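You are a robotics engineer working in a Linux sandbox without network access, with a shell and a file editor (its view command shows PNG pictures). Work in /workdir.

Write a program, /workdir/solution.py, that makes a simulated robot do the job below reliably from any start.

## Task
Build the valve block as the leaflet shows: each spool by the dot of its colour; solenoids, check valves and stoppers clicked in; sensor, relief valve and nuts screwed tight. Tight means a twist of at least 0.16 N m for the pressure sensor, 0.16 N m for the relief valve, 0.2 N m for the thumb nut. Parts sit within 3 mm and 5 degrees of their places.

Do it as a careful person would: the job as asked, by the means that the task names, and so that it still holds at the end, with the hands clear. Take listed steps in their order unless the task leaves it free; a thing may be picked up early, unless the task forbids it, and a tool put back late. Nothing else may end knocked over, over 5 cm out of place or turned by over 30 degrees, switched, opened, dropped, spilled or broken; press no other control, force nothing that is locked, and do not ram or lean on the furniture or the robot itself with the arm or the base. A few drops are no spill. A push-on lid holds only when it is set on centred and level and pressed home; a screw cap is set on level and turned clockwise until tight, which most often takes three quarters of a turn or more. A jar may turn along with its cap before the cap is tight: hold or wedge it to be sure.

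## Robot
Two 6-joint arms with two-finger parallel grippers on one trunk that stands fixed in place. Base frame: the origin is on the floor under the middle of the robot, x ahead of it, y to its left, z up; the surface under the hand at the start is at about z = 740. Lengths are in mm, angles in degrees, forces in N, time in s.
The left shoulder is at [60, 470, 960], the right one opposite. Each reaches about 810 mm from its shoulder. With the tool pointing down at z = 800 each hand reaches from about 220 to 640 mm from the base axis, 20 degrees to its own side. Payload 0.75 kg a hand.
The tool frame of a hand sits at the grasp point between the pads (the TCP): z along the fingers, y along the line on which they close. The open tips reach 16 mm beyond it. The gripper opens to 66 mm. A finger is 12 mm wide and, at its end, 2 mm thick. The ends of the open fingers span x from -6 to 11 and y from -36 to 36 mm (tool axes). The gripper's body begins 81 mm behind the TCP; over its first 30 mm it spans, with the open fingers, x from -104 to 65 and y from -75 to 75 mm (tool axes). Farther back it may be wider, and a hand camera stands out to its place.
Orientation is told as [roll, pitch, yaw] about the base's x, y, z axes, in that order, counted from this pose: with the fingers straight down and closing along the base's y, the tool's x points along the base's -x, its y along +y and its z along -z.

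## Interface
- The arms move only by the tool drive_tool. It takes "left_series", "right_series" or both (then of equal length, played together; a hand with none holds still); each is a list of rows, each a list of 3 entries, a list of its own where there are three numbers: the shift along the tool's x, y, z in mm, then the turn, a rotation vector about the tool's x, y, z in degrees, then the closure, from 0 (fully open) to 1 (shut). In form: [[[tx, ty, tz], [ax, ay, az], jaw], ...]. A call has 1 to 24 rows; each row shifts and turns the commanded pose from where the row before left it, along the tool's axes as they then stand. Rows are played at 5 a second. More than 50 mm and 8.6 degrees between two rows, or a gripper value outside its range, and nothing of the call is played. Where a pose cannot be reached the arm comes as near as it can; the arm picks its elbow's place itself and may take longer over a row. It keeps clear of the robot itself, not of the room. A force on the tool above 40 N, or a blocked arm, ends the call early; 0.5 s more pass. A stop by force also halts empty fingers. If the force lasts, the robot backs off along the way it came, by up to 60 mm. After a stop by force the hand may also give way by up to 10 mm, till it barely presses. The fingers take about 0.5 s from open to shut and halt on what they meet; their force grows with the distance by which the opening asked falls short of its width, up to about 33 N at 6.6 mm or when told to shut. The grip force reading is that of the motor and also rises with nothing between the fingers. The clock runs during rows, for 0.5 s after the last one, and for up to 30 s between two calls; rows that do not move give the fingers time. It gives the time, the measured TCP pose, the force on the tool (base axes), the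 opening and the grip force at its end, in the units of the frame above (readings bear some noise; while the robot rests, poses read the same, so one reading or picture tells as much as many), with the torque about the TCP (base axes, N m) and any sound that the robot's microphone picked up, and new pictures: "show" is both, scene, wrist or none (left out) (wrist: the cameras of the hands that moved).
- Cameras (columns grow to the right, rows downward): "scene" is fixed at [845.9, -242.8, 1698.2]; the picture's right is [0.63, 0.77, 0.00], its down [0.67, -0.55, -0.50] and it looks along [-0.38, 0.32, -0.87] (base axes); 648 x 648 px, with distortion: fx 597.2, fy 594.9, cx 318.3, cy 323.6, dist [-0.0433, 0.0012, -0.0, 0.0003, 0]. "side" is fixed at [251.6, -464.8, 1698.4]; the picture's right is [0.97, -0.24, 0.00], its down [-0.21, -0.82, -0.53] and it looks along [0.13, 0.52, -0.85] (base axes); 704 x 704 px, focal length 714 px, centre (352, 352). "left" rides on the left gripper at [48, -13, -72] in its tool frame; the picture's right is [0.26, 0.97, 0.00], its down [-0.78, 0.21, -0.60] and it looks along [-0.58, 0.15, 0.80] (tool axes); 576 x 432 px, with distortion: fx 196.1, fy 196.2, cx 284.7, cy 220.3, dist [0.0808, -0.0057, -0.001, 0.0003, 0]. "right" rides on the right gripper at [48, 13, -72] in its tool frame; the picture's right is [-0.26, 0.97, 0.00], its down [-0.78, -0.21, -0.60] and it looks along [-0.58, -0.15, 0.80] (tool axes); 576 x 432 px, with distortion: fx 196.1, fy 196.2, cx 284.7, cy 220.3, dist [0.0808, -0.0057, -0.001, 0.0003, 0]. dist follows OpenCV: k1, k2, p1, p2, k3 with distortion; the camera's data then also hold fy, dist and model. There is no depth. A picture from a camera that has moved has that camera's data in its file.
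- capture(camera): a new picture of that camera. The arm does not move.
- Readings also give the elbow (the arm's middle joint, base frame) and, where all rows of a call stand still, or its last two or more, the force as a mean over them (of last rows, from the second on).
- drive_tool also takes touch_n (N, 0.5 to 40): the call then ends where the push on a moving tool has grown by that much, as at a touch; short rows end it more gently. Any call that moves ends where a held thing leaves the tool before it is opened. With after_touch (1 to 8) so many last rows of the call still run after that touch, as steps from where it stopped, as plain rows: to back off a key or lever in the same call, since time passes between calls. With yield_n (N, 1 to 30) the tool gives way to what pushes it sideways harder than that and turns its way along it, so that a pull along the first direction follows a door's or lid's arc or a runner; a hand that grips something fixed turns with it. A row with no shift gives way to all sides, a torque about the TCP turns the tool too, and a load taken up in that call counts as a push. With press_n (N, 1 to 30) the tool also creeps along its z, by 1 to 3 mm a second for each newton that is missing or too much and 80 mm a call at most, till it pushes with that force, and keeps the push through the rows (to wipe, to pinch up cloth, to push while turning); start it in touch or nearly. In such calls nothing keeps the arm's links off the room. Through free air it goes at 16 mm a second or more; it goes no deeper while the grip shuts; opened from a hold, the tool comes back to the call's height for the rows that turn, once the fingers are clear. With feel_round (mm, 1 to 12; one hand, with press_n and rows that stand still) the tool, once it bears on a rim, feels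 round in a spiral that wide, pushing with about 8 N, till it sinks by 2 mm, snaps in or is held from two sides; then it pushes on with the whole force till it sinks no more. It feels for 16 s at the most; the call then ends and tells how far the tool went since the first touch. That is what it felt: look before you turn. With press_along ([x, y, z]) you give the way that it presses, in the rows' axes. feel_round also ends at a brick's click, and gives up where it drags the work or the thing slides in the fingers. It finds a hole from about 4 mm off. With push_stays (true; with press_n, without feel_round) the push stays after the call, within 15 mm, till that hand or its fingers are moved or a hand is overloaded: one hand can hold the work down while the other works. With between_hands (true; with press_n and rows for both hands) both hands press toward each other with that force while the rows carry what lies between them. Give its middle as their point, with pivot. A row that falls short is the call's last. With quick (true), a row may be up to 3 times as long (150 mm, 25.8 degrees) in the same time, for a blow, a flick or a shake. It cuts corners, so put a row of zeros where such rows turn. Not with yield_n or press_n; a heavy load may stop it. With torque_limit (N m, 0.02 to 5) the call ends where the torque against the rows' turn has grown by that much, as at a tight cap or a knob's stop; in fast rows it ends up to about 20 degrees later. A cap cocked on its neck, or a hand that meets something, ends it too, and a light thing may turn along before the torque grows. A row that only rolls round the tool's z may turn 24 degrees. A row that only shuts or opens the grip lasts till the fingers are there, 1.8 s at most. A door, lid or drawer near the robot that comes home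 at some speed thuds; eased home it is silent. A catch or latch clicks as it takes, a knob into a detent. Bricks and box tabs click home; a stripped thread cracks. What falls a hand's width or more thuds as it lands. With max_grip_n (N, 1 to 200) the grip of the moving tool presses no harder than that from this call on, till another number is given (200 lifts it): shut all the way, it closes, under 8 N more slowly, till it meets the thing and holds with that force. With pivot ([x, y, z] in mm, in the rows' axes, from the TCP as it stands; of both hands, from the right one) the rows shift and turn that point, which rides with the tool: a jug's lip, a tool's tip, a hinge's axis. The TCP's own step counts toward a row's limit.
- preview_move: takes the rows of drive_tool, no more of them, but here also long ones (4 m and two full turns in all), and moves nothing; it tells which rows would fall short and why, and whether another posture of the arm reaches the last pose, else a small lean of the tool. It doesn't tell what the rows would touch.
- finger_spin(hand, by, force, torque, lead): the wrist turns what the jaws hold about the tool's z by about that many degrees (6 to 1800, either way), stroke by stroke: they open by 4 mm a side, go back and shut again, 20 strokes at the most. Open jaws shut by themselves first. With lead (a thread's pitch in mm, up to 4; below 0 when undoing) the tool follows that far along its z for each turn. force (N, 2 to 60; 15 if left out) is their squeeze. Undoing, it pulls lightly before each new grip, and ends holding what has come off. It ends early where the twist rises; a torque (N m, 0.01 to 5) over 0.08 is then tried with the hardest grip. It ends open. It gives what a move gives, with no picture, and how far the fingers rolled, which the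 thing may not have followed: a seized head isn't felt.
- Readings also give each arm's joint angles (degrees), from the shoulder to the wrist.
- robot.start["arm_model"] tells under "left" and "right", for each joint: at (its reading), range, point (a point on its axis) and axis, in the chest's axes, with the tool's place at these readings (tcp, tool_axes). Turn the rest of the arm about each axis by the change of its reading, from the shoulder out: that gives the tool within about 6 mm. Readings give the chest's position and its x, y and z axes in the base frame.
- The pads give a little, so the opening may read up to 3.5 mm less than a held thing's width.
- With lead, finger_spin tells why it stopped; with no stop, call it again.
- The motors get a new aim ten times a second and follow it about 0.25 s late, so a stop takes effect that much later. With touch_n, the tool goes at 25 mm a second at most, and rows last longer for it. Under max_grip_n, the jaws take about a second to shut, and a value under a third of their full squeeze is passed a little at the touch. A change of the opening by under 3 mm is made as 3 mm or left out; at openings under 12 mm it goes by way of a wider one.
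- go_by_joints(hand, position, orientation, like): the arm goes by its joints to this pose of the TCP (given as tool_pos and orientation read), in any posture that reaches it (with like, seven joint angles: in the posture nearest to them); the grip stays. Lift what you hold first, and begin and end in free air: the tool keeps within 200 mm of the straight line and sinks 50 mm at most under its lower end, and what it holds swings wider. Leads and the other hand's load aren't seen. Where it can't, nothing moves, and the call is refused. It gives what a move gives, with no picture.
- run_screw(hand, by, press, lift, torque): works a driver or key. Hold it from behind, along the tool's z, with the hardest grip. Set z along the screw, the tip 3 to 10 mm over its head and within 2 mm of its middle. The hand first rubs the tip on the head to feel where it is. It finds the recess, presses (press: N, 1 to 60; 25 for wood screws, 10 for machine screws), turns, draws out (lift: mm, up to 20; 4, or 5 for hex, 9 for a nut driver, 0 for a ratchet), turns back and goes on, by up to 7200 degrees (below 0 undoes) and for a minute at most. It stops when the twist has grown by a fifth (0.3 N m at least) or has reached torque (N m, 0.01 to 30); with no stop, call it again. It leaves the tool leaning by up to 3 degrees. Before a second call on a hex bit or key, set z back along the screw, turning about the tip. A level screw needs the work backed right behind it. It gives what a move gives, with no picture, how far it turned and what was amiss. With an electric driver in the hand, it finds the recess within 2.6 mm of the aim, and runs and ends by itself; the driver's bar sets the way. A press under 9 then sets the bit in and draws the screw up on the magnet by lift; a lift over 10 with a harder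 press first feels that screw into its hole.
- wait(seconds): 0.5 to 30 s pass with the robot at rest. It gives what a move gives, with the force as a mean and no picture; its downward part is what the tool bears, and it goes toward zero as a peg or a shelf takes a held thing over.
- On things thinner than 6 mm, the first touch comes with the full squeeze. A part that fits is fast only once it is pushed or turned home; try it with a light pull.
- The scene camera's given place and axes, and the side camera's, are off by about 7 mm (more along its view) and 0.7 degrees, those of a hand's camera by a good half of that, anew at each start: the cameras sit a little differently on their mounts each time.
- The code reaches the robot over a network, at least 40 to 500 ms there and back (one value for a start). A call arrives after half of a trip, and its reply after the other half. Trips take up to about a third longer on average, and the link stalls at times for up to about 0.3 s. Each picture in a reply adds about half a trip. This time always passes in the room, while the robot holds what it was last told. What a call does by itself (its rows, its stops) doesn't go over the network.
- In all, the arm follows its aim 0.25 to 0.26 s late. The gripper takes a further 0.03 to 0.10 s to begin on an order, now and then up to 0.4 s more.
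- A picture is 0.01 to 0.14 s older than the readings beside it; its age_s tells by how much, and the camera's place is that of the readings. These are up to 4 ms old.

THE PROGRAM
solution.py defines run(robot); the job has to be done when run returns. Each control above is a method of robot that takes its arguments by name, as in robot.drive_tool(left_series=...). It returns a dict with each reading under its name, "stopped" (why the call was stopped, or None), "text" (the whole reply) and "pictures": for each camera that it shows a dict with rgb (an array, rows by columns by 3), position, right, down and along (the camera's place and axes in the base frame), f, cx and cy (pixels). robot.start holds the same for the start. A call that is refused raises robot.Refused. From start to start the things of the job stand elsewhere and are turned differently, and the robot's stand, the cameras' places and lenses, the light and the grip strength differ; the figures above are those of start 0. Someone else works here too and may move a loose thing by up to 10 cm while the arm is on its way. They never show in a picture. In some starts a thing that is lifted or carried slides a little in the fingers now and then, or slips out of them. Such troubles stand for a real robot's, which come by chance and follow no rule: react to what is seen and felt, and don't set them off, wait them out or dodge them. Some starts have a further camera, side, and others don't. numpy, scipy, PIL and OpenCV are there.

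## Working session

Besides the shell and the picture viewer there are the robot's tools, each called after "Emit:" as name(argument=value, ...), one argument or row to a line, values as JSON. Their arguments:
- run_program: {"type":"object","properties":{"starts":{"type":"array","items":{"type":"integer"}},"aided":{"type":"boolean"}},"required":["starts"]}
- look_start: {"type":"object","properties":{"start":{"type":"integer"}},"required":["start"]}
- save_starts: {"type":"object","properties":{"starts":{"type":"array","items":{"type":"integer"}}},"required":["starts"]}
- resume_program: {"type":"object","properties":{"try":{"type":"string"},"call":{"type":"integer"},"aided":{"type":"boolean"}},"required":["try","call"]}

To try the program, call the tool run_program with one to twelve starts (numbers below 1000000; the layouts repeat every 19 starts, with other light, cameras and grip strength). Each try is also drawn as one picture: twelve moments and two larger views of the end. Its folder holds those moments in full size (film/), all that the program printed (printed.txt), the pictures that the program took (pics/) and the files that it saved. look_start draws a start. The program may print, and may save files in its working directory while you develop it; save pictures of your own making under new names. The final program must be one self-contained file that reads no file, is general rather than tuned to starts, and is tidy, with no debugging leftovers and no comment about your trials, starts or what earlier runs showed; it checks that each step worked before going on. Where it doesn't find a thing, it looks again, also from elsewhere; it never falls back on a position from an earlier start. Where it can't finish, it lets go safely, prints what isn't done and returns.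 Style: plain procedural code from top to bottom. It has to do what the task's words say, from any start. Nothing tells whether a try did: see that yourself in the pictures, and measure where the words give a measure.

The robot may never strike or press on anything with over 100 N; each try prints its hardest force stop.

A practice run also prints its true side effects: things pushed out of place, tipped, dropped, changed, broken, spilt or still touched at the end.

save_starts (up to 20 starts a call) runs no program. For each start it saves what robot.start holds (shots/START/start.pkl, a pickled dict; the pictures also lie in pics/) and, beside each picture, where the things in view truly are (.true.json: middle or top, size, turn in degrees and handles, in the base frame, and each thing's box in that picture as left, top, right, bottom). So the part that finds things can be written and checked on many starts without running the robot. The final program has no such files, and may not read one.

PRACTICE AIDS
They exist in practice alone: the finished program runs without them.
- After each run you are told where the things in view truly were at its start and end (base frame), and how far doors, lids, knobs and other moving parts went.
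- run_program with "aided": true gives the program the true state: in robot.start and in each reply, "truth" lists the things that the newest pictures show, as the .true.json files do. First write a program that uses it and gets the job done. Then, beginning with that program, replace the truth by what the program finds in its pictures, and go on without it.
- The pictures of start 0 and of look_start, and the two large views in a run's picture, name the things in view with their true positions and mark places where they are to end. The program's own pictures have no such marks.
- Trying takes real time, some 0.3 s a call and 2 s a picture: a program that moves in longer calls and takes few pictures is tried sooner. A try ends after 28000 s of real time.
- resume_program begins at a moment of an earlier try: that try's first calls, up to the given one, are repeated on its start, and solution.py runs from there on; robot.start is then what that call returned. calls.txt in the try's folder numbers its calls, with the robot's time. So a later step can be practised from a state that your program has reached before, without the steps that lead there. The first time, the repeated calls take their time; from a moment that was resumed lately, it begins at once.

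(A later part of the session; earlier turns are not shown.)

```bash
cd /workdir && ls && wc -l src/*.py dev/*.py && cat src/00_head.py src/10_geometry.py
```

```text
V.pkl
V2.pkl
V3.pkl
build.py
colours.pkl
dev
log.txt
ls_truth.py
mont.py
o1.txt
o2.txt
parts0.pkl
pics
runs
shots
solution.py
src
start0
t1.py
t10.py
t11.py
t12.py
t13.py
t14.py
t15.py
t16.py
t17.py
t18.py
t19.py
t2.py
t3.py
t4.py
t5.py
t6.py
t7.py
t8.py
t9.py
v
    87 src/00_head.py
   151 src/10_geometry.py
   121 src/15_world.py
    69 src/20_motion.py
   250 src/30_fixtures.py
   117 src/35_bench.py
   400 src/40_parts.py
    22 dev/cam.py
    43 dev/devbase.py
   105 dev/e2.py
   104 dev/e3.py
    42 dev/kin.py
    50 dev/off.py
    27 dev/rec.py
  1193 dev/sol.py
  2781 total
"""Builds the valve block."""
import cv2
import numpy as np
from scipy import ndimage
from scipy.spatial.transform import Rotation

cv2.setNumThreads(1)

# ---------------------------------------------------------------- the robot

UP = np.array([0.0, 0.0, 1.0])
SIDE = {"left": 1, "right": -1}
UPPER_ARM = np.array([59.55, 0.0, 300.0])
FOREARM = 300.0
HAND_LENGTH = 200.0
FLANGE = np.array([[0.0, 0, 1], [0, 1, 0], [-1, 0, 0]])
TOOL_DOWN = np.diag([-1.0, 1, -1])
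JOINT_LOW = np.array([-100.0, -70, 17, -125, 16, -168])
JOINT_HIGH = np.array([100.0, 67, 165, 125, 122, 168])
FULL_OPENING = 66.0
MOUNT_PLACE = {"left": np.array([48.4, -12.9, -71.8]), "right": np.array([48.4, 12.9, -72.2])}
MOUNT_AXES = {hand: np.array([[0.2562 * s, -0.7759, -0.5766], [0.9666, 0.2053 * s, 0.1532 * s], [0.0, -0.5965, 0.8026]])
              for hand, s in SIDE.items()}
# A finger's cross sections along the tool's z: z, least x, greatest x, thickness.
FINGER = np.array([[-75, -30, 28, 28], [-50, -28, 28, 26], [-25, -17.5, 20.5, 20], [0, -7, 13, 9], [16, -1, 8.5, 2]], float)
# Boxes of the gripper's body in the tool frame; the second is the camera of the right hand.
BODY = (((-38, -77, -107), (27, 77, -73)), ((36, -14, -104), (70, 40, -66)), ((-120, -27, -142), (-40, 27, -88)),
        ((-38, -38, -235), (38, 38, -107)))

# ---------------------------------------------------------------- the fixtures

TABLE_Z = 740.0
BORE_X, DOT_X, PORT_X = 22.0, 2.0, -28.0
BORE_Y = (66.0, 22.0, -22.0, -66.0)
STUD_Y = (96.0, -96.0)
# Round marks on the top face of each fixture: x, y and radius, from the middle of that face.
FIXTURES = {
    "block": {"top": 57.0, "half": (48.0, 110.0), "marks": np.array(
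        [(DOT_X, y, 4.9) for y in BORE_Y] + [(BORE_X, y, 11.95) for y in BORE_Y]
        + [(PORT_X, y, r) for y, r in ((90, 9.6), (54, 6.1), (18, 8.75), (-18, 8.75), (-54, 6.1), (-90, 7.45))])},
    "long tray": {"top": 17.0, "half": (58.0, 120.0), "marks": np.array(
        [(-32, y, r) for y, r in ((100, 9.5), (50, 6.1), (0, 6.4), (-50, 8.4), (-100, 8.3))] + [(30, 90, 9.4)], float)},
    "short tray": {"top": 17.0, "half": (58.0, 110.0), "marks": np.array(
        [(-30, y, 8.35) for y in (87, 29, -29, -87)] + [(30, y, 11.6) for y in (87, 29, -29, -87)], float)},
}
PLATE_HALF, PLATE_TOP = (65.0, 150.0), 12.0
STUD_SHOULDER, STUD_HEIGHT = 39.5, 62.0
LEAFLET_HALF, LEAFLET_LEAN, LEAFLET_HEIGHT, LEAFLET_DEPTH = 211.0, 152.0, 264.0, 190.0

# ---------------------------------------------------------------- the parts

# Colours after white balance: middle and spread of log(R/G) and of log(B/G), range of the log brightness.
MAT_RGB = np.array([88.0, 112.0, 104.0])
COLOURS = {
    "mat": (-0.22, 0.045, -0.07, 0.035, 3.9, 5.2), "tray": (0.02, 0.04, -0.07, 0.045, 3.9, 5.6),
    "steel": (-0.04, 0.07, -0.01, 0.04, 4.1, 5.7), "black": (-0.01, 0.06, 0.0, 0.045, 2.5, 4.4),
    "blue": (-0.42, 0.14, 0.6, 0.16, 4.2, 5.6), "red": (0.9, 0.25, 0.04, 0.08, 4.6, 5.5),
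    "plum": (0.8, 0.25, 0.04, 0.08, 4.25, 5.2), "orange": (0.55, 0.09, -0.6, 0.17, 4.7, 5.6),
    "brass": (0.11, 0.11, -0.6, 0.25, 4.25, 5.6), "yellow": (0.14, 0.07, -1.0, 0.3, 4.5, 5.6),
    "hole": (0.6, 0.5, -0.3, 0.35, 2.5, 4.1),
}
CLASSES = tuple(COLOURS)
# Each part is a stack of cylinders from its lower end up: (height of the cylinder's top, radius, colour).
# The holes are the radii of the openings in its lower and upper end.
SPOOL = ((9, 8, "steel"), (16, 4.5, "steel"), (26, 8, "steel"), (34, 4.5, "steel"))
SHAPES = {
    "red spool": {"stack": SPOOL + ((48, 6.5, "red"),), "holes": (0, 0)},
    "blue spool": {"stack": SPOOL + ((48, 6.5, "blue"),), "holes": (0, 0)},
    "solenoid": {"stack": ((7, 11.5, "brass"), (12, 14, "brass"), (49, 14, "black"), (64, 8, "orange")), "holes": (7, 0)},
    "strap": {"stack": ((216, 15, "blue"),), "holes": (0, 0)},
    "nut": {"stack": ((9, 8.5, "brass"), (12, 11, "brass"), (26, 13, "brass")), "holes": (4.5, 4.5)},
    "strainer": {"stack": ((2.5, 8, "brass"), (21, 7.5, "steel"), (25, 9, "yellow"), (47, 4.5, "yellow")), "holes": (0, 0)},
    "sensor": {"stack": ((8, 8, "steel"), (17, 12.5, "steel"), (26, 11.5, "steel"), (47, 12, "black"), (54, 6.5, "black")),
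               "holes": (5, 0)},
    "relief valve": {"stack": ((20, 6, "steel"), (29, 10, "brass"), (41, 7, "brass"), (58, 13.5, "blue")), "holes": (0, 0)},
    "check valve": {"stack": ((18, 5.7, "steel"), (30, 8.5, "brass")), "holes": (0, 0)},
    "stopper": {"stack": ((8, 8.3, "plum"), (10, 10.5, "plum"), (21.5, 7.2, "plum")), "holes": (0, 5.3)},
}
STRAP_THICKNESS = 8.0
STRAP_HOLES = [(y, 8.8) for y in BORE_Y] + [(y, 4.7) for y in STUD_Y]
COUNTS = {"red spool": 2, "blue spool": 2, "solenoid": 4, "strap": 1, "nut": 2, "strainer": 1, "sensor": 1,
          "relief valve": 1, "check valve": 2, "stopper": 2}

ARM = {}
STATE = {}


# ---------------------------------------------------------------- geometry

def unit(v):
    v = np.asarray(v, float)
    return v / np.maximum(np.linalg.norm(v, axis=-1, keepdims=True), 1e-12)


def about(axis, degrees):
    """Rotation matrices about the coordinate axis 0, 1 or 2."""
    a = np.radians(np.asarray(degrees, float))
    i, j = (axis + 1) % 3, (axis + 2) % 3
    m = np.zeros(a.shape + (3, 3))
    m[..., axis, axis] = 1
    m[..., i, i] = m[..., j, j] = np.cos(a)
    m[..., j, i] = np.sin(a)
    m[..., i, j] = -np.sin(a)
    return m


def turn(vector):
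    """Rotation matrices of rotation vectors in degrees."""
    return Rotation.from_rotvec(np.array(vector, float), degrees=True).as_matrix()


def turn_vector(matrix):
    return Rotation.from_matrix(matrix).as_rotvec(degrees=True)


def back(matrix):
    return np.swapaxes(matrix, -1, -2)


def apply(matrix, vector):
    return (matrix @ np.asarray(vector, float)[..., None])[..., 0]


def cross(a, b):
    return a[..., [1, 2, 0]] * b[..., [2, 0, 1]] - a[..., [2, 0, 1]] * b[..., [1, 2, 0]]


def square_to(axis):
    """Two unit vectors square to an axis and to each other."""
    u = unit(cross(axis, UP if abs(axis[2]) < 0.9 else np.array([1.0, 0, 0])))
    return u, cross(axis, u)


def angle_between(a, b):
    return np.degrees(np.arccos(np.clip(np.sum(unit(a) * unit(b), -1), -1, 1)))


def tool_axes(yaw, pitch=0.0):
    return about(2, yaw) @ about(1, pitch) @ TOOL_DOWN


# ---------------------------------------------------------------- arm kinematics

def arm_points(hand, q):
    """Elbow, wrist, TCP and tool axes at the joint angles q (any number of postures)."""
    q = np.asarray(q, float)
    s = -SIDE[hand]
    m = about(2, s * q[..., 0]) @ about(1, q[..., 1])
    elbow = STATE["shoulder"][hand] + m @ UPPER_ARM
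    m = m @ about(1, q[..., 2] - 90)
    wrist = elbow + m[..., 0] * FOREARM
    m = m @ about(0, s * q[..., 3]) @ about(1, q[..., 4]) @ about(0, s * q[..., 5])
    return elbow, wrist, wrist + m[..., 0] * HAND_LENGTH, m @ FLANGE


def tool_pose(hand, q):
    return arm_points(hand, q)[2:]


def posture(hand, p, axes):
    """Joint angles that give a tool pose, NaN where it lies out of reach."""
    s = -SIDE[hand]
    w = p - HAND_LENGTH * axes[..., 2] - STATE["shoulder"][hand]
    swing = np.degrees(np.arctan2(w[..., 1], w[..., 0]))
    out, up = np.hypot(w[..., 0], w[..., 1]), w[..., 2]
    far, upper = np.hypot(out, up), np.linalg.norm(UPPER_ARM)
    cosine = (upper ** 2 + far ** 2 - FOREARM ** 2) / (2 * upper * far)
    lean = np.arctan2(out, up) - np.arccos(np.where(np.abs(cosine) <= 1, cosine, np.nan))
    droop = np.degrees(np.arctan2(upper * np.cos(lean) - up, out - upper * np.sin(lean)))
    shoulder = np.degrees(lean - np.arctan2(UPPER_ARM[0], UPPER_ARM[2]))
    m = back(about(2, swing) @ about(1, droop)) @ axes @ FLANGE.T
    return np.stack([s * swing, shoulder, droop - shoulder + 90,
                     s * np.degrees(np.arctan2(m[..., 1, 0], -m[..., 2, 0])),
                     np.degrees(np.arccos(np.clip(m[..., 0, 0], -1, 1))),
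                     s * np.degrees(np.arctan2(m[..., 0, 1], m[..., 0, 2]))], -1)


def slack(hand, q):
    """Degrees left to the nearest limit of the usable joint range; negative outside of it."""
    read = q - ARM[hand]["error"][:6]
    room = np.minimum(np.minimum(read, q) - JOINT_LOW, JOINT_HIGH - read).min(-1)
    return np.where(np.isnan(room), -999.0, room)


def camera_pose(hand, read, error):
    """Where a hand's camera truly is, given joint readings and the arm's error terms."""
    p, axes = tool_pose(hand, read + error[..., :6])
    return (p + apply(axes, MOUNT_PLACE[hand] + error[..., 6:9]),
            axes @ turn(error[..., 9:12]) @ MOUNT_AXES[hand])


# ---------------------------------------------------------------- cameras

def pixels(view, c):
    """Pixel of points given in the camera's own axes."""
    depth = np.maximum(np.maximum(c[..., 2], 1e-3), 0.33 * (np.abs(c[..., 0]) + np.abs(c[..., 1])))
    x, y = c[..., 0] / depth, c[..., 1] / depth
    r = x * x + y * y
    k1, k2, p1, p2 = view["dist"][:4].tolist()
    gain = 1 + (k1 + k2 * r) * r + 2 * (p1 * y + p2 * x)
    return np.stack([x * gain + p2 * r, y * gain + p1 * r], -1) * view["f"] + view["centre"]


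def project(view, points):
    return pixels(view, (points - view["p"]) @ view["axes"])


def rays(view, uv):
    """Unit directions in the base frame of the lines of sight through pixels."""
    wanted = (np.asarray(uv, float) - view["centre"]) / view["f"]
    c = np.concatenate([wanted, np.ones(wanted.shape[:-1] + (1,))], -1)
    for _ in range(7):
        miss = (pixels(view, c) - view["centre"]) / view["f"] - wanted
        c[..., :2] -= miss / (1 + 2 * view["dist"][0] * (c[..., :2] ** 2).sum(-1, keepdims=True))
    return unit(c) @ view["axes"].T


def on_level(view, uv, z):
    """Where the lines of sight through pixels meet the height z."""
    d = rays(view, uv)
    return view["p"] + d * ((z - view["p"][2]) / np.minimum(d[..., 2], -1e-3))[..., None]


def sample(image, uv, border=0):
    """Interpolated values of an image at any array of pixels."""
    count = uv.size // 2
    grid = np.zeros((count // 1024 + 1, 1024, 2), np.float32)
    grid.reshape(-1, 2)[:count] = uv.reshape(-1, 2)
    values = cv2.remap(image, grid, None, cv2.INTER_LINEAR, borderValue=(border,) * 4)
    return values.reshape((-1,) + image.shape[2:])[:count].reshape(uv.shape[:-1] + image.shape[2:])


def in_picture(view, uv, margin=0):
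    height, width = view["rgb"].shape[:2]
    return ((uv[..., 0] >= margin) & (uv[..., 0] <= width - 1 - margin)
            & (uv[..., 1] >= margin) & (uv[..., 1] <= height - 1 - margin))
```

```bash
cd /workdir && cat src/15_world.py src/20_motion.py src/30_fixtures.py
```

```text
# ---------------------------------------------------------------- what is in the way

CELL = 2.0
CORNER = np.array([60.0, -1000.0])
CELLS = (460, 1000)
MARGINS = (0.0, 1.5, 3.0, 5.0, 8.0, 12.0, 18.0)


def on_fixture(name, points):
    """Base-frame places of points given from the middle of a fixture's top face."""
    pose = STATE["fixture"][name]
    return pose[:3] + np.asarray(points, float) @ about(2, pose[3]).T


def ring(count):
    a = np.arange(count) * 2 * np.pi / count
    return np.stack([np.cos(a), np.sin(a), 0 * a], 1)


def fixed_boxes():
    """The fixtures as boxes on the table: pose of the top face's middle, half sizes, colour."""
    block = STATE["fixture"]["block"]
    boxes = [(np.array([block[0], block[1], TABLE_Z + PLATE_TOP, block[3]]), PLATE_HALF, "black")]
    boxes += [(pose, FIXTURES[name]["half"], "steel" if name == "block" else "tray") for name, pose in STATE["fixture"].items()]
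    for y in STUD_Y:
        for height, radius in ((STUD_SHOULDER, 6.5), (STUD_HEIGHT, 3.7)):
            boxes.append((np.append(on_fixture("block", [BORE_X, y, height]), block[3]), (radius, radius), "steel"))
    if "rest" in STATE:
        rest = STATE["rest"]
        boxes.append((rest + [0, 0, -9, 0], (21.0, 66.0), "tray"))
        for y in (43, -43):
            boxes.append((rest + np.append(about(2, rest[3]) @ [0, y, 0], 0), (21.0, 5.0), "tray"))
    return boxes


def patch(centre, reach):
    """The cells of the height map round a place, as slices, with their middles."""
    low = np.clip(((centre[:2] - reach - CORNER) / CELL).astype(int), 0, CELLS)
    high = np.clip(((centre[:2] + reach - CORNER) / CELL).astype(int) + 2, 0, CELLS)
    cells = np.stack(np.meshgrid(np.arange(low[0], high[0]), np.arange(low[1], high[1]), indexing="ij"), -1)
    return (slice(low[0], high[0]), slice(low[1], high[1])), CORNER + cells * CELL


def height_map():
    heights = np.full(CELLS, TABLE_Z, np.float32)
    for pose, half, _ in fixed_boxes():
        cells, xy = patch(pose, np.hypot(*half))
        inside = (np.abs((xy - pose[:2]) @ about(2, pose[3])[:2, :2]) <= half).all(-1)
        heights[cells] = np.maximum(heights[cells], np.where(inside, pose[2], 0))
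    leaflet = STATE.get("leaflet")
    if leaflet is None:
        behind = CORNER[0] + np.arange(CELLS[0]) * CELL - STATE["fixture"]["block"][0] - 140
        return np.maximum(heights, TABLE_Z + np.clip(behind * LEAFLET_HEIGHT / LEAFLET_LEAN, 0, LEAFLET_HEIGHT)[:, None])
    cells, xy = patch(leaflet, 320)
    local = (xy - leaflet[:2]) @ about(2, leaflet[2])[:2, :2]
    inside = (np.abs(local[..., 1]) < LEAFLET_HALF + 6) & (local[..., 0] < LEAFLET_DEPTH + 6)
    slope = np.clip((local[..., 0] + 6) * LEAFLET_HEIGHT / LEAFLET_LEAN, 0, LEAFLET_HEIGHT)
    heights[cells] = np.maximum(heights[cells], TABLE_Z + slope * inside)
    return heights


def height_at(heights, points):
    """The values of a map at the cells under some points."""
    row, column = (((points[..., k] - CORNER[k]) / CELL + 0.5).astype(np.int32) for k in (0, 1))
    return heights.reshape((-1,) + heights.shape[2:]).take(row * CELLS[1] + column, 0, mode="clip")


def in_sight(heights, points, eye):
    """Tells for each point whether the line to an eye passes over everything in a height map."""
    way = unit(eye - points)
    line = points[..., None, :] + way[..., None, :] * np.geomspace(8, 400, 24)[:, None]
    return ((line[..., 2] > height_at(heights, line)) | (line[..., 2] > eye[2])).all(-1)


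def grown(heights):
    """The height map grown by each of the margins."""
    maps = []
    for margin in MARGINS:
        cells = int(round(margin / CELL + 0.1))
        disc = cv2.getStructuringElement(cv2.MORPH_ELLIPSE, (2 * cells + 1,) * 2)
        maps.append(cv2.dilate(heights.astype(np.float32), disc) + np.float32(0.5 * margin))
    return np.stack(maps, -1)


def clearance(maps, points):
    """The margin that each set of points keeps from everything in the maps; negative in a collision."""
    clear = (points[..., 2, None] > height_at(maps, points)).all(-2).sum(-1)
    return np.array((-1.0,) + MARGINS)[clear]


def finger_points(opening):
    """Points on both fingers in the tool frame."""
    points = []
    for z in (16, 12, 8, 4, 0, -6, -12, -18, -25, -33, -42, -52, -63, -75):
        low, high, thick = (np.interp(z, FINGER[:, 0], FINGER[:, k]) for k in (1, 2, 3))
        middle = (low + high) / 2
        outer = [(middle + (x - middle) * 0.8, thick) for x in (low, middle, high)]
        points += [(x, opening / 2 + y, z) for x, y in [(low, 0), (high, 0)] + outer]
    return np.array([np.array(points) * [1, side, 1] for side in (1, -1)])


def body_points(hand):
    if "body" not in ARM[hand]:
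        points = []
        for low, high in BODY:
            axes = [np.linspace(a, b, int((b - a) / 19) + 2) for a, b in zip(low, high)]
            grid = np.stack(np.meshgrid(*axes), -1).reshape(-1, 3)
            points.append(grid[((grid == low) | (grid == high)).any(1)])
        ARM[hand]["body"] = np.concatenate(points) * [1, -SIDE[hand], 1]
    return ARM[hand]["body"]


def arm_clearance(hand, maps, q, extra):
    """Clearance of the gripper's body, the forearm and further points in the tool frame, at many postures."""
    elbow, wrist, p, axes = (a.astype(np.float32) for a in arm_points(hand, q))
    tool = np.concatenate([body_points(hand), extra.reshape(-1, 3)]).astype(np.float32)
    forearm = wrist[:, None] + (elbow - wrist)[:, None] * np.linspace(0, 1, 9, dtype=np.float32)[:, None]
    forearm = (forearm[:, :, None] + (ring(4) * 30 - UP * 35).astype(np.float32)).reshape(len(q), -1, 3)
    return clearance(maps, np.concatenate([p[:, None] + tool @ back(axes), forearm], 1))


# ---------------------------------------------------------------- moving

def take_readings(reply):
    for hand, arm in ARM.items():
        if hand + "_joint angles" not in reply:
            continue
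        read = np.delete(np.array(reply[hand + "_joint angles"], float), 2)
        roll, pitch, yaw = reply[hand + "_orientation"]
        axes = about(2, yaw) @ about(1, pitch) @ about(0, roll) @ TOOL_DOWN
        solved = posture(hand, np.array(reply[hand + "_tool_pos"], float), axes)
        arm["read"] = (read + solved) / 2 if np.abs(solved - read).max() < 0.4 else read
        arm["width"] = float(reply[hand + "_width"])
        arm["force"] = np.array(reply[hand + "_wrist_force"], float)
    STATE["time"] = reply.get("time", STATE.get("time", 0.0))
    return reply


def call(control, **arguments):
    return take_readings(getattr(STATE["robot"], control)(**arguments))


def joints_now(hand):
    return ARM[hand]["read"] + ARM[hand]["error"][:6]


def pose_now(hand):
    return tool_pose(hand, joints_now(hand))


def closure(opening):
    return float(np.clip(1 - opening / FULL_OPENING, 0, 1))


def still_rows(hand, count):
    return [[[0.0, 0.0, 0.0], [0.0, 0.0, 0.0], ARM[hand]["jaw"]]] * count


def rows_through(hand, orders):
    """Rows that lead the commanded pose through these joint orders."""
    rows, last = [], ARM[hand]["order"]
    for order in orders:
        share = np.linspace(0, 1, 25)
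        places, axes = tool_pose(hand, last + share[:, None] * (order - last))
        steps = np.maximum(np.linalg.norm(np.diff(places, axis=0), axis=1) / 46,
                           np.linalg.norm(turn_vector(back(axes[:-1]) @ axes[1:]), axis=1) / 7.9)
        gone = np.append(0, np.cumsum(steps + 1e-9))
        pieces = int(gone[-1]) + 1
        share = np.interp(np.linspace(0, gone[-1], pieces + 1), gone, share)
        places, axes = tool_pose(hand, last + share[:, None] * (order - last))
        for k in range(pieces):
            rows.append([(axes[k].T @ (places[k + 1] - places[k])).tolist(),
                         turn_vector(axes[k].T @ axes[k + 1]).tolist(), ARM[hand]["jaw"]])
        last = order
    return rows


def play(hand, orders, rest=0, show="none", **options):
    """Drives through joint orders, then rests for some rows. Ends at the first stop."""
    rows = rows_through(hand, orders) + still_rows(hand, rest)
    if len(orders):
        ARM[hand]["order"] = np.array(orders[-1], float)
    for first in range(0, len(rows), 24):
        last = first + 24 >= len(rows)
        reply = call("drive_tool", **{hand + "_series": rows[first:first + 24]}, show=show if last else "none", **options)
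        if reply["stopped"]:
            break
    return reply


# ---------------------------------------------------------------- pictures

def make_view(picture, camera):
    """A picture with its camera's data, placed by the present calibration."""
    u, _, v = np.linalg.svd(np.array([picture["right"], picture["down"], picture["along"]], float).T)
    view = {"camera": camera, "rgb": np.ascontiguousarray(picture["rgb"]), "time": STATE["time"],
            "f": np.array([picture["f"], picture.get("fy", picture["f"])], float),
            "centre": np.array([picture["cx"], picture["cy"]], float),
            "dist": np.array(picture.get("dist", np.zeros(5)), float),
            "told": (np.array(picture["position"], float), u @ v),
            "read": {hand: arm["read"].copy() for hand, arm in ARM.items()},
            "width": {hand: arm["width"] for hand, arm in ARM.items()}}
    place_view(view)
    return view


def place_view(view):
    camera = view["camera"]
    if camera in SIDE:
        view["p"], view["axes"] = camera_pose(camera, view["read"][camera], ARM[camera]["error"])
    else:
        error = STATE["camera error"][camera]
        view["p"], view["axes"] = view["told"][0] + error[:3], turn(error[3:]) @ view["told"][1]
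    view["hidden"] = hidden_pixels(view)
    view.pop("evidence", None)


def outline(view, points, widen=0):
    """A mask of the pixels that the convex body round some points covers."""
    mask = np.zeros(view["rgb"].shape[:2], np.uint8)
    c = (points - view["p"]) @ view["axes"]
    uv = pixels(view, c[c[:, 2] > 0.3 * np.linalg.norm(c, axis=1)])
    if len(uv) > 2:
        hull = cv2.convexHull(uv.round().astype(np.int32))
        cv2.fillConvexPoly(mask, hull, 1)
        if widen:
            cv2.polylines(mask, [hull], True, 1, 2 * widen)
    return mask


def hidden_pixels(view):
    """The pixels that show the robot itself."""
    hidden = 0
    for hand, arm in ARM.items():
        elbow, wrist, p, axes = arm_points(hand, view["read"][hand] + arm["error"][:6])
        for finger in finger_points(view["width"][hand]):
            hidden = hidden | outline(view, p + finger[finger[:, 2] > -65] @ axes.T, 3 if arm["calibrated"] else 14)
        if hand != view["camera"]:
            hidden = hidden | outline(view, p + body_points(hand) @ axes.T, 3)
            ball = np.vstack([ring(8), UP, -UP]) * 50
            for ends in ((STATE["shoulder"][hand], elbow), (elbow, wrist)):
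                hidden = hidden | outline(view, np.vstack([end + ball for end in ends]))
    return hidden


def unseen(view, uv):
    return sample(view["hidden"], uv, 1) > 0


# ---------------------------------------------------------------- fixtures and calibration

def mark_points(name, count, scale=1.0, extra=0.0):
    marks = FIXTURES[name]["marks"]
    return (marks * [1, 1, 0])[:, None] + ring(count)[None] * (marks[:, 2] * scale + extra)[:, None, None]


def log_green(view):
    if "log green" not in view:
        view["log green"] = np.log(cv2.GaussianBlur(view["rgb"][..., 1].astype(np.float32), (0, 0), 0.7) + 10)
    return view["log green"]


def find_fixture(view, name):
    """Looks over the whole bench for a fixture's pattern of marks. Gives the match and its pose."""
    step, z = 2.0, TABLE_Z + FIXTURES[name]["top"]
    xs, ys = np.arange(150, 900, step), np.arange(-800, 800, step)
    grid = np.stack(np.meshgrid(xs, ys, [z], indexing="ij"), -1)[:, :, 0]
    uv = project(view, grid)
    flat = sample(log_green(view), uv)
    pale = sample(cv2.GaussianBlur(view["rgb"].min(2), (0, 0), 0.7), uv).astype(np.float32)
    pale = np.clip(pale / np.percentile(pale[pale > 0], 97), 0, 0.8)
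    contrast = {}
    for radius in np.unique(FIXTURES[name]["marks"][:, 2].round()):
        around = np.zeros((21, 21), np.uint8)
        around[tuple((10 + ring(12)[:, :2].T * (radius + 4) / step).round().astype(int))] = 1
        inside = cv2.GaussianBlur(flat, (0, 0), radius / step / 3)
        level = np.clip(cv2.erode(flat, around) - inside, 0, 0.35) * cv2.erode(pale, around) ** 2
        contrast[radius] = cv2.dilate(level, np.ones((3, 3))) / (0.35 * 0.64)
    best = (0.0, None)
    corners = np.array([[1, 1], [1, -1], [-1, 1], [-1, -1]]) * (np.array(FIXTURES[name]["half"]) - 6)
    for yaw in np.arange(-30, 31, 2.0):
        total, face = 0, 0
        for mark in FIXTURES[name]["marks"]:
            shift = np.round(about(2, yaw)[:2, :2] @ mark[:2] / step).astype(int)
            total = total + np.roll(contrast[mark[2].round()], -shift, (0, 1))
        for corner in corners:
            face = face + np.roll(pale, -np.round(about(2, yaw)[:2, :2] @ corner / step).astype(int), (0, 1)) / 3.2
        total = cv2.GaussianBlur(total * face ** 2, (0, 0), 0.8) / len(FIXTURES[name]["marks"])
        at = np.unravel_index(total.argmax(), total.shape)
        if total[at] > best[0]:
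            best = (float(total[at]), np.append(grid[at], yaw))
    return best


def catch_fixture(view, name, degrees):
    """Turns and shifts a view's camera until the fixture's marks fall on dark spots of the picture."""
    image, marks = log_green(view), len(FIXTURES[name]["marks"])
    points = np.concatenate([mark_points(name, 4, 0.5), mark_points(name, 8, 1.0, 3.0)], 1)
    c = (on_fixture(name, points).reshape(-1, 3) - view["p"]) @ view["axes"]

    def score(x):
        uv = pixels(view, (c - x[:, None, 3:]) @ turn(x[:, :3])).reshape(len(x), marks, 12, 2)
        value, out = sample(image, uv), unseen(view, uv).any(2)
        step = np.sort(value[..., 4:], 2)[..., :4].mean(2) - value[..., :4].mean(2)
        return (np.clip(step, -0.1, 0.4) * ~out).sum(1)

    pans, rolls = np.arange(-degrees, degrees + 0.1, 1.0), np.arange(-2, 3) * degrees / 3.5
    x = np.stack(np.meshgrid(pans, pans, rolls, [0], [0], [0]), -1).reshape(-1, 6)
    x = x[np.argsort(-score(x))[:12]]
    random = np.random.default_rng(0)
    distance = np.linalg.norm(c, axis=1).mean()
    for size in (1.0, 1.0, 0.7, 0.7, 0.5, 0.5, 0.3, 0.2):
        jump = random.normal(size=(len(x), 30, 6)) * [0.6, 0.6, 1.2, 5, 5, 5] * size
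        jump[..., :2] += np.degrees(jump[..., [4, 3]] * [1, -1] / distance)
        jump[:, 0] = 0
        tried = x[:, None] + jump
        scores = score(tried.reshape(-1, 6)).reshape(len(x), -1)
        x = tried[np.arange(len(x)), scores.argmax(1)]
    x = x[scores.max(1).argmax()]
    return view["p"] + view["axes"] @ x[3:], view["axes"] @ turn(x[:3])


def mark_edges(view, name, reach):
    """Points on the rims of a fixture's marks, each with the edge found near it and the rim's normal there."""
    points = on_fixture(name, mark_points(name, 24))
    uv = project(view, points)
    along = np.roll(uv, -1, 1) - np.roll(uv, 1, 1)
    normal = unit(along[..., ::-1] * [1, -1])
    normal *= np.sign(((uv - uv.mean(1, keepdims=True)) * normal).sum(-1, keepdims=True))
    offsets = np.arange(-reach - 1, reach + 1.01, 0.25)
    line = uv[:, :, None] + normal[:, :, None] * offsets[:, None]
    green = sample(view["rgb"][..., 1].astype(np.float32), line)
    slope = ndimage.gaussian_filter1d(green, 2.5, axis=2, order=1)[..., 4:-4]
    k = slope.argmax(2)
    inner = np.clip(k, 1, slope.shape[2] - 2)
    a, b, c = (np.take_along_axis(slope, (inner + d)[..., None], 2)[..., 0] for d in (-1, 0, 1))
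    offset = offsets[inner + 4] + 0.125 * (a - c) / np.minimum(a - 2 * b + c, -1e-6)
    outer = green[..., -3:].mean(2)
    good = ((k == inner) & (b > 0.012 * outer) & ~unseen(view, line).any(2)
            & (np.linalg.norm(along, axis=2).min(1, keepdims=True) > 0.7))
    if good.any():
        good &= outer > 0.55 * np.percentile(outer[good], 75)
    return points[good], (uv + normal * offset[..., None])[good], normal[good], np.nonzero(good)[0]


def fit_fixture(view, name, start, spread, reaches):
    """The camera pose that puts a fixture's marks on their edges in the picture, with its certainty."""
    trial = dict(view)
    trial["p"], trial["axes"] = start
    prior, x = np.diag(1 / np.repeat(spread, 3) ** 2), np.zeros(6)
    for reach in reaches:
        points, found, normal, mark = mark_edges(trial, name, reach)
        if len(points) < 30:
            return None
        for _ in range(3):
            tried = x + np.vstack([np.zeros(6), np.eye(6) * 0.01])
            c = (points - start[0] - tried[:, None, :3]) @ (turn(tried[:, 3:]) @ start[1])
            miss = ((pixels(view, c) - found) * normal).sum(2)
            slope = (miss[1:] - miss[0]).T / 0.01
            weight = 1 / (1 + (miss[0] / (0.25 * reach)) ** 2)
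            information = slope.T @ (slope * weight[:, None])
            x = x - np.linalg.solve(information + prior, slope.T @ (weight * miss[0]) + prior @ x)
        trial["p"], trial["axes"] = start[0] + x[:3], turn(x[3:]) @ start[1]
    hits = np.bincount(mark[np.abs(miss[0]) < 0.6], minlength=len(FIXTURES[name]["marks"]))
    return {"p": trial["p"], "axes": trial["axes"], "information": information, "marks": int((hits >= 13).sum()),
            "points": int(hits.sum())}


def sight(view, name, degrees):
    """Measures a view against a fixture and keeps that for the calibration. Tells whether it worked."""
    if degrees > 2:
        fit = fit_fixture(view, name, catch_fixture(view, name, degrees), (30.0, 8.0), (4, 3, 2, 2))
    else:
        fit = fit_fixture(view, name, (view["p"], view["axes"]), (4.0, 1.5), (4, 3, 2, 2))
    if fit is None or fit["marks"] < (7 if name == "block" else 4):
        return False
    pose, frame = STATE["fixture"][name], about(2, STATE["fixture"][name][3])
    scatter = np.linalg.inv(fit["information"] + np.eye(6) * 1e-4) * 1.5 + np.diag(np.repeat([0.25, 0.06], 3) ** 2)
    STATE["sightings"].append({"camera": view["camera"], "read": view["read"].get(view["camera"]), "told": view["told"], "fixture": name,
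                               "p": frame.T @ (fit["p"] - pose[:3]), "axes": frame.T @ fit["axes"],
                               "weight": np.linalg.cholesky(np.linalg.inv(scatter)).T})
    return True


def calibrate():
    """Fits the arms' joint and camera errors and the fixtures' places to all sightings."""
    cameras, names = list(STATE["camera error"]), list(STATE["fixture"])
    x = np.concatenate([ARM[hand]["error"] for hand in SIDE] + [STATE["camera error"][c] for c in cameras]
                       + [STATE["fixture"][n] for n in names])
    first = 24 + 6 * len(cameras)
    spread = np.concatenate([[1.5, 1.0, 1.0, 4, 3, 4, 5, 5, 5, 0.4, 0.4, 0.4]] * 2
                            + [[8, 8, 10, 0.7, 0.7, 0.7]] * len(cameras) + [[200, 200, 1.0, 20]] * len(names))
    expected = np.append(np.zeros(first), x[first:])
    expected[first + 2::4] = [TABLE_Z + FIXTURES[n]["top"] for n in names]

    def misses(x):
        out = []
        for seen in STATE["sightings"]:
            if seen["camera"] in SIDE:
                at = 12 * list(SIDE).index(seen["camera"])
                p, axes = camera_pose(seen["camera"], seen["read"], x[:, at:at + 12])
            else:
                at = 24 + 6 * cameras.index(seen["camera"])
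                p, axes = seen["told"][0] + x[:, at:at + 3], turn(x[:, at + 3:at + 6]) @ seen["told"][1]
            pose = x[:, first + 4 * names.index(seen["fixture"]):][:, :4]
            frame = about(2, pose[:, 3])
            miss = np.hstack([p - pose[:, :3] - apply(frame, seen["p"]), turn_vector(axes @ back(frame @ seen["axes"]))])
            out.append(miss @ seen["weight"].T)
        return np.stack(out, 1)

    for scale in (1e3, 30, 10, 5, 4, 4):
        miss = misses(x + np.vstack([np.zeros(len(x)), np.eye(len(x)) * 0.01]))
        slope = (miss[1:] - miss[0]).reshape(len(x), -1).T / 0.01
        weight = np.repeat(1 / (1 + (miss[0] ** 2).sum(1) / scale ** 2), 6)
        information = slope.T @ (slope * weight[:, None]) + np.diag(spread ** -2.0)
        x = x - np.linalg.solve(information, slope.T @ (weight * miss[0].ravel()) + (x - expected) / spread ** 2)
    for k, hand in enumerate(SIDE):
        ARM[hand]["error"] = x[12 * k:12 * k + 12].copy()
    for k, camera in enumerate(cameras):
        STATE["camera error"][camera] = x[24 + 6 * k:30 + 6 * k].copy()
    for k, name in enumerate(names):
        STATE["fixture"][name] = x[first + 4 * k:first + 4 * k + 4].copy()
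    STATE["scatter"] = np.linalg.inv(information)
    return np.linalg.norm(miss[0], axis=1)


def begin(robot):
    start = robot.start
    STATE.clear()
    STATE.update({"robot": robot, "fixture": {}, "sightings": [], "gain": {}, "stirred": [],
                  "camera error": {camera: np.zeros(6) for camera in start["pictures"] if camera not in SIDE},
                  "shoulder": {hand: np.array([0.0, 0.0, start["chest position"][2]]) + start["arm_model"][hand]["point"][1]
                               for hand in SIDE}})
    for hand in SIDE:
        ARM[hand] = {"error": np.zeros(12), "jaw": 0.0, "held": None, "calibrated": False}
    take_readings(start)
    for arm in ARM.values():
        arm["order"] = arm["read"].copy()
```

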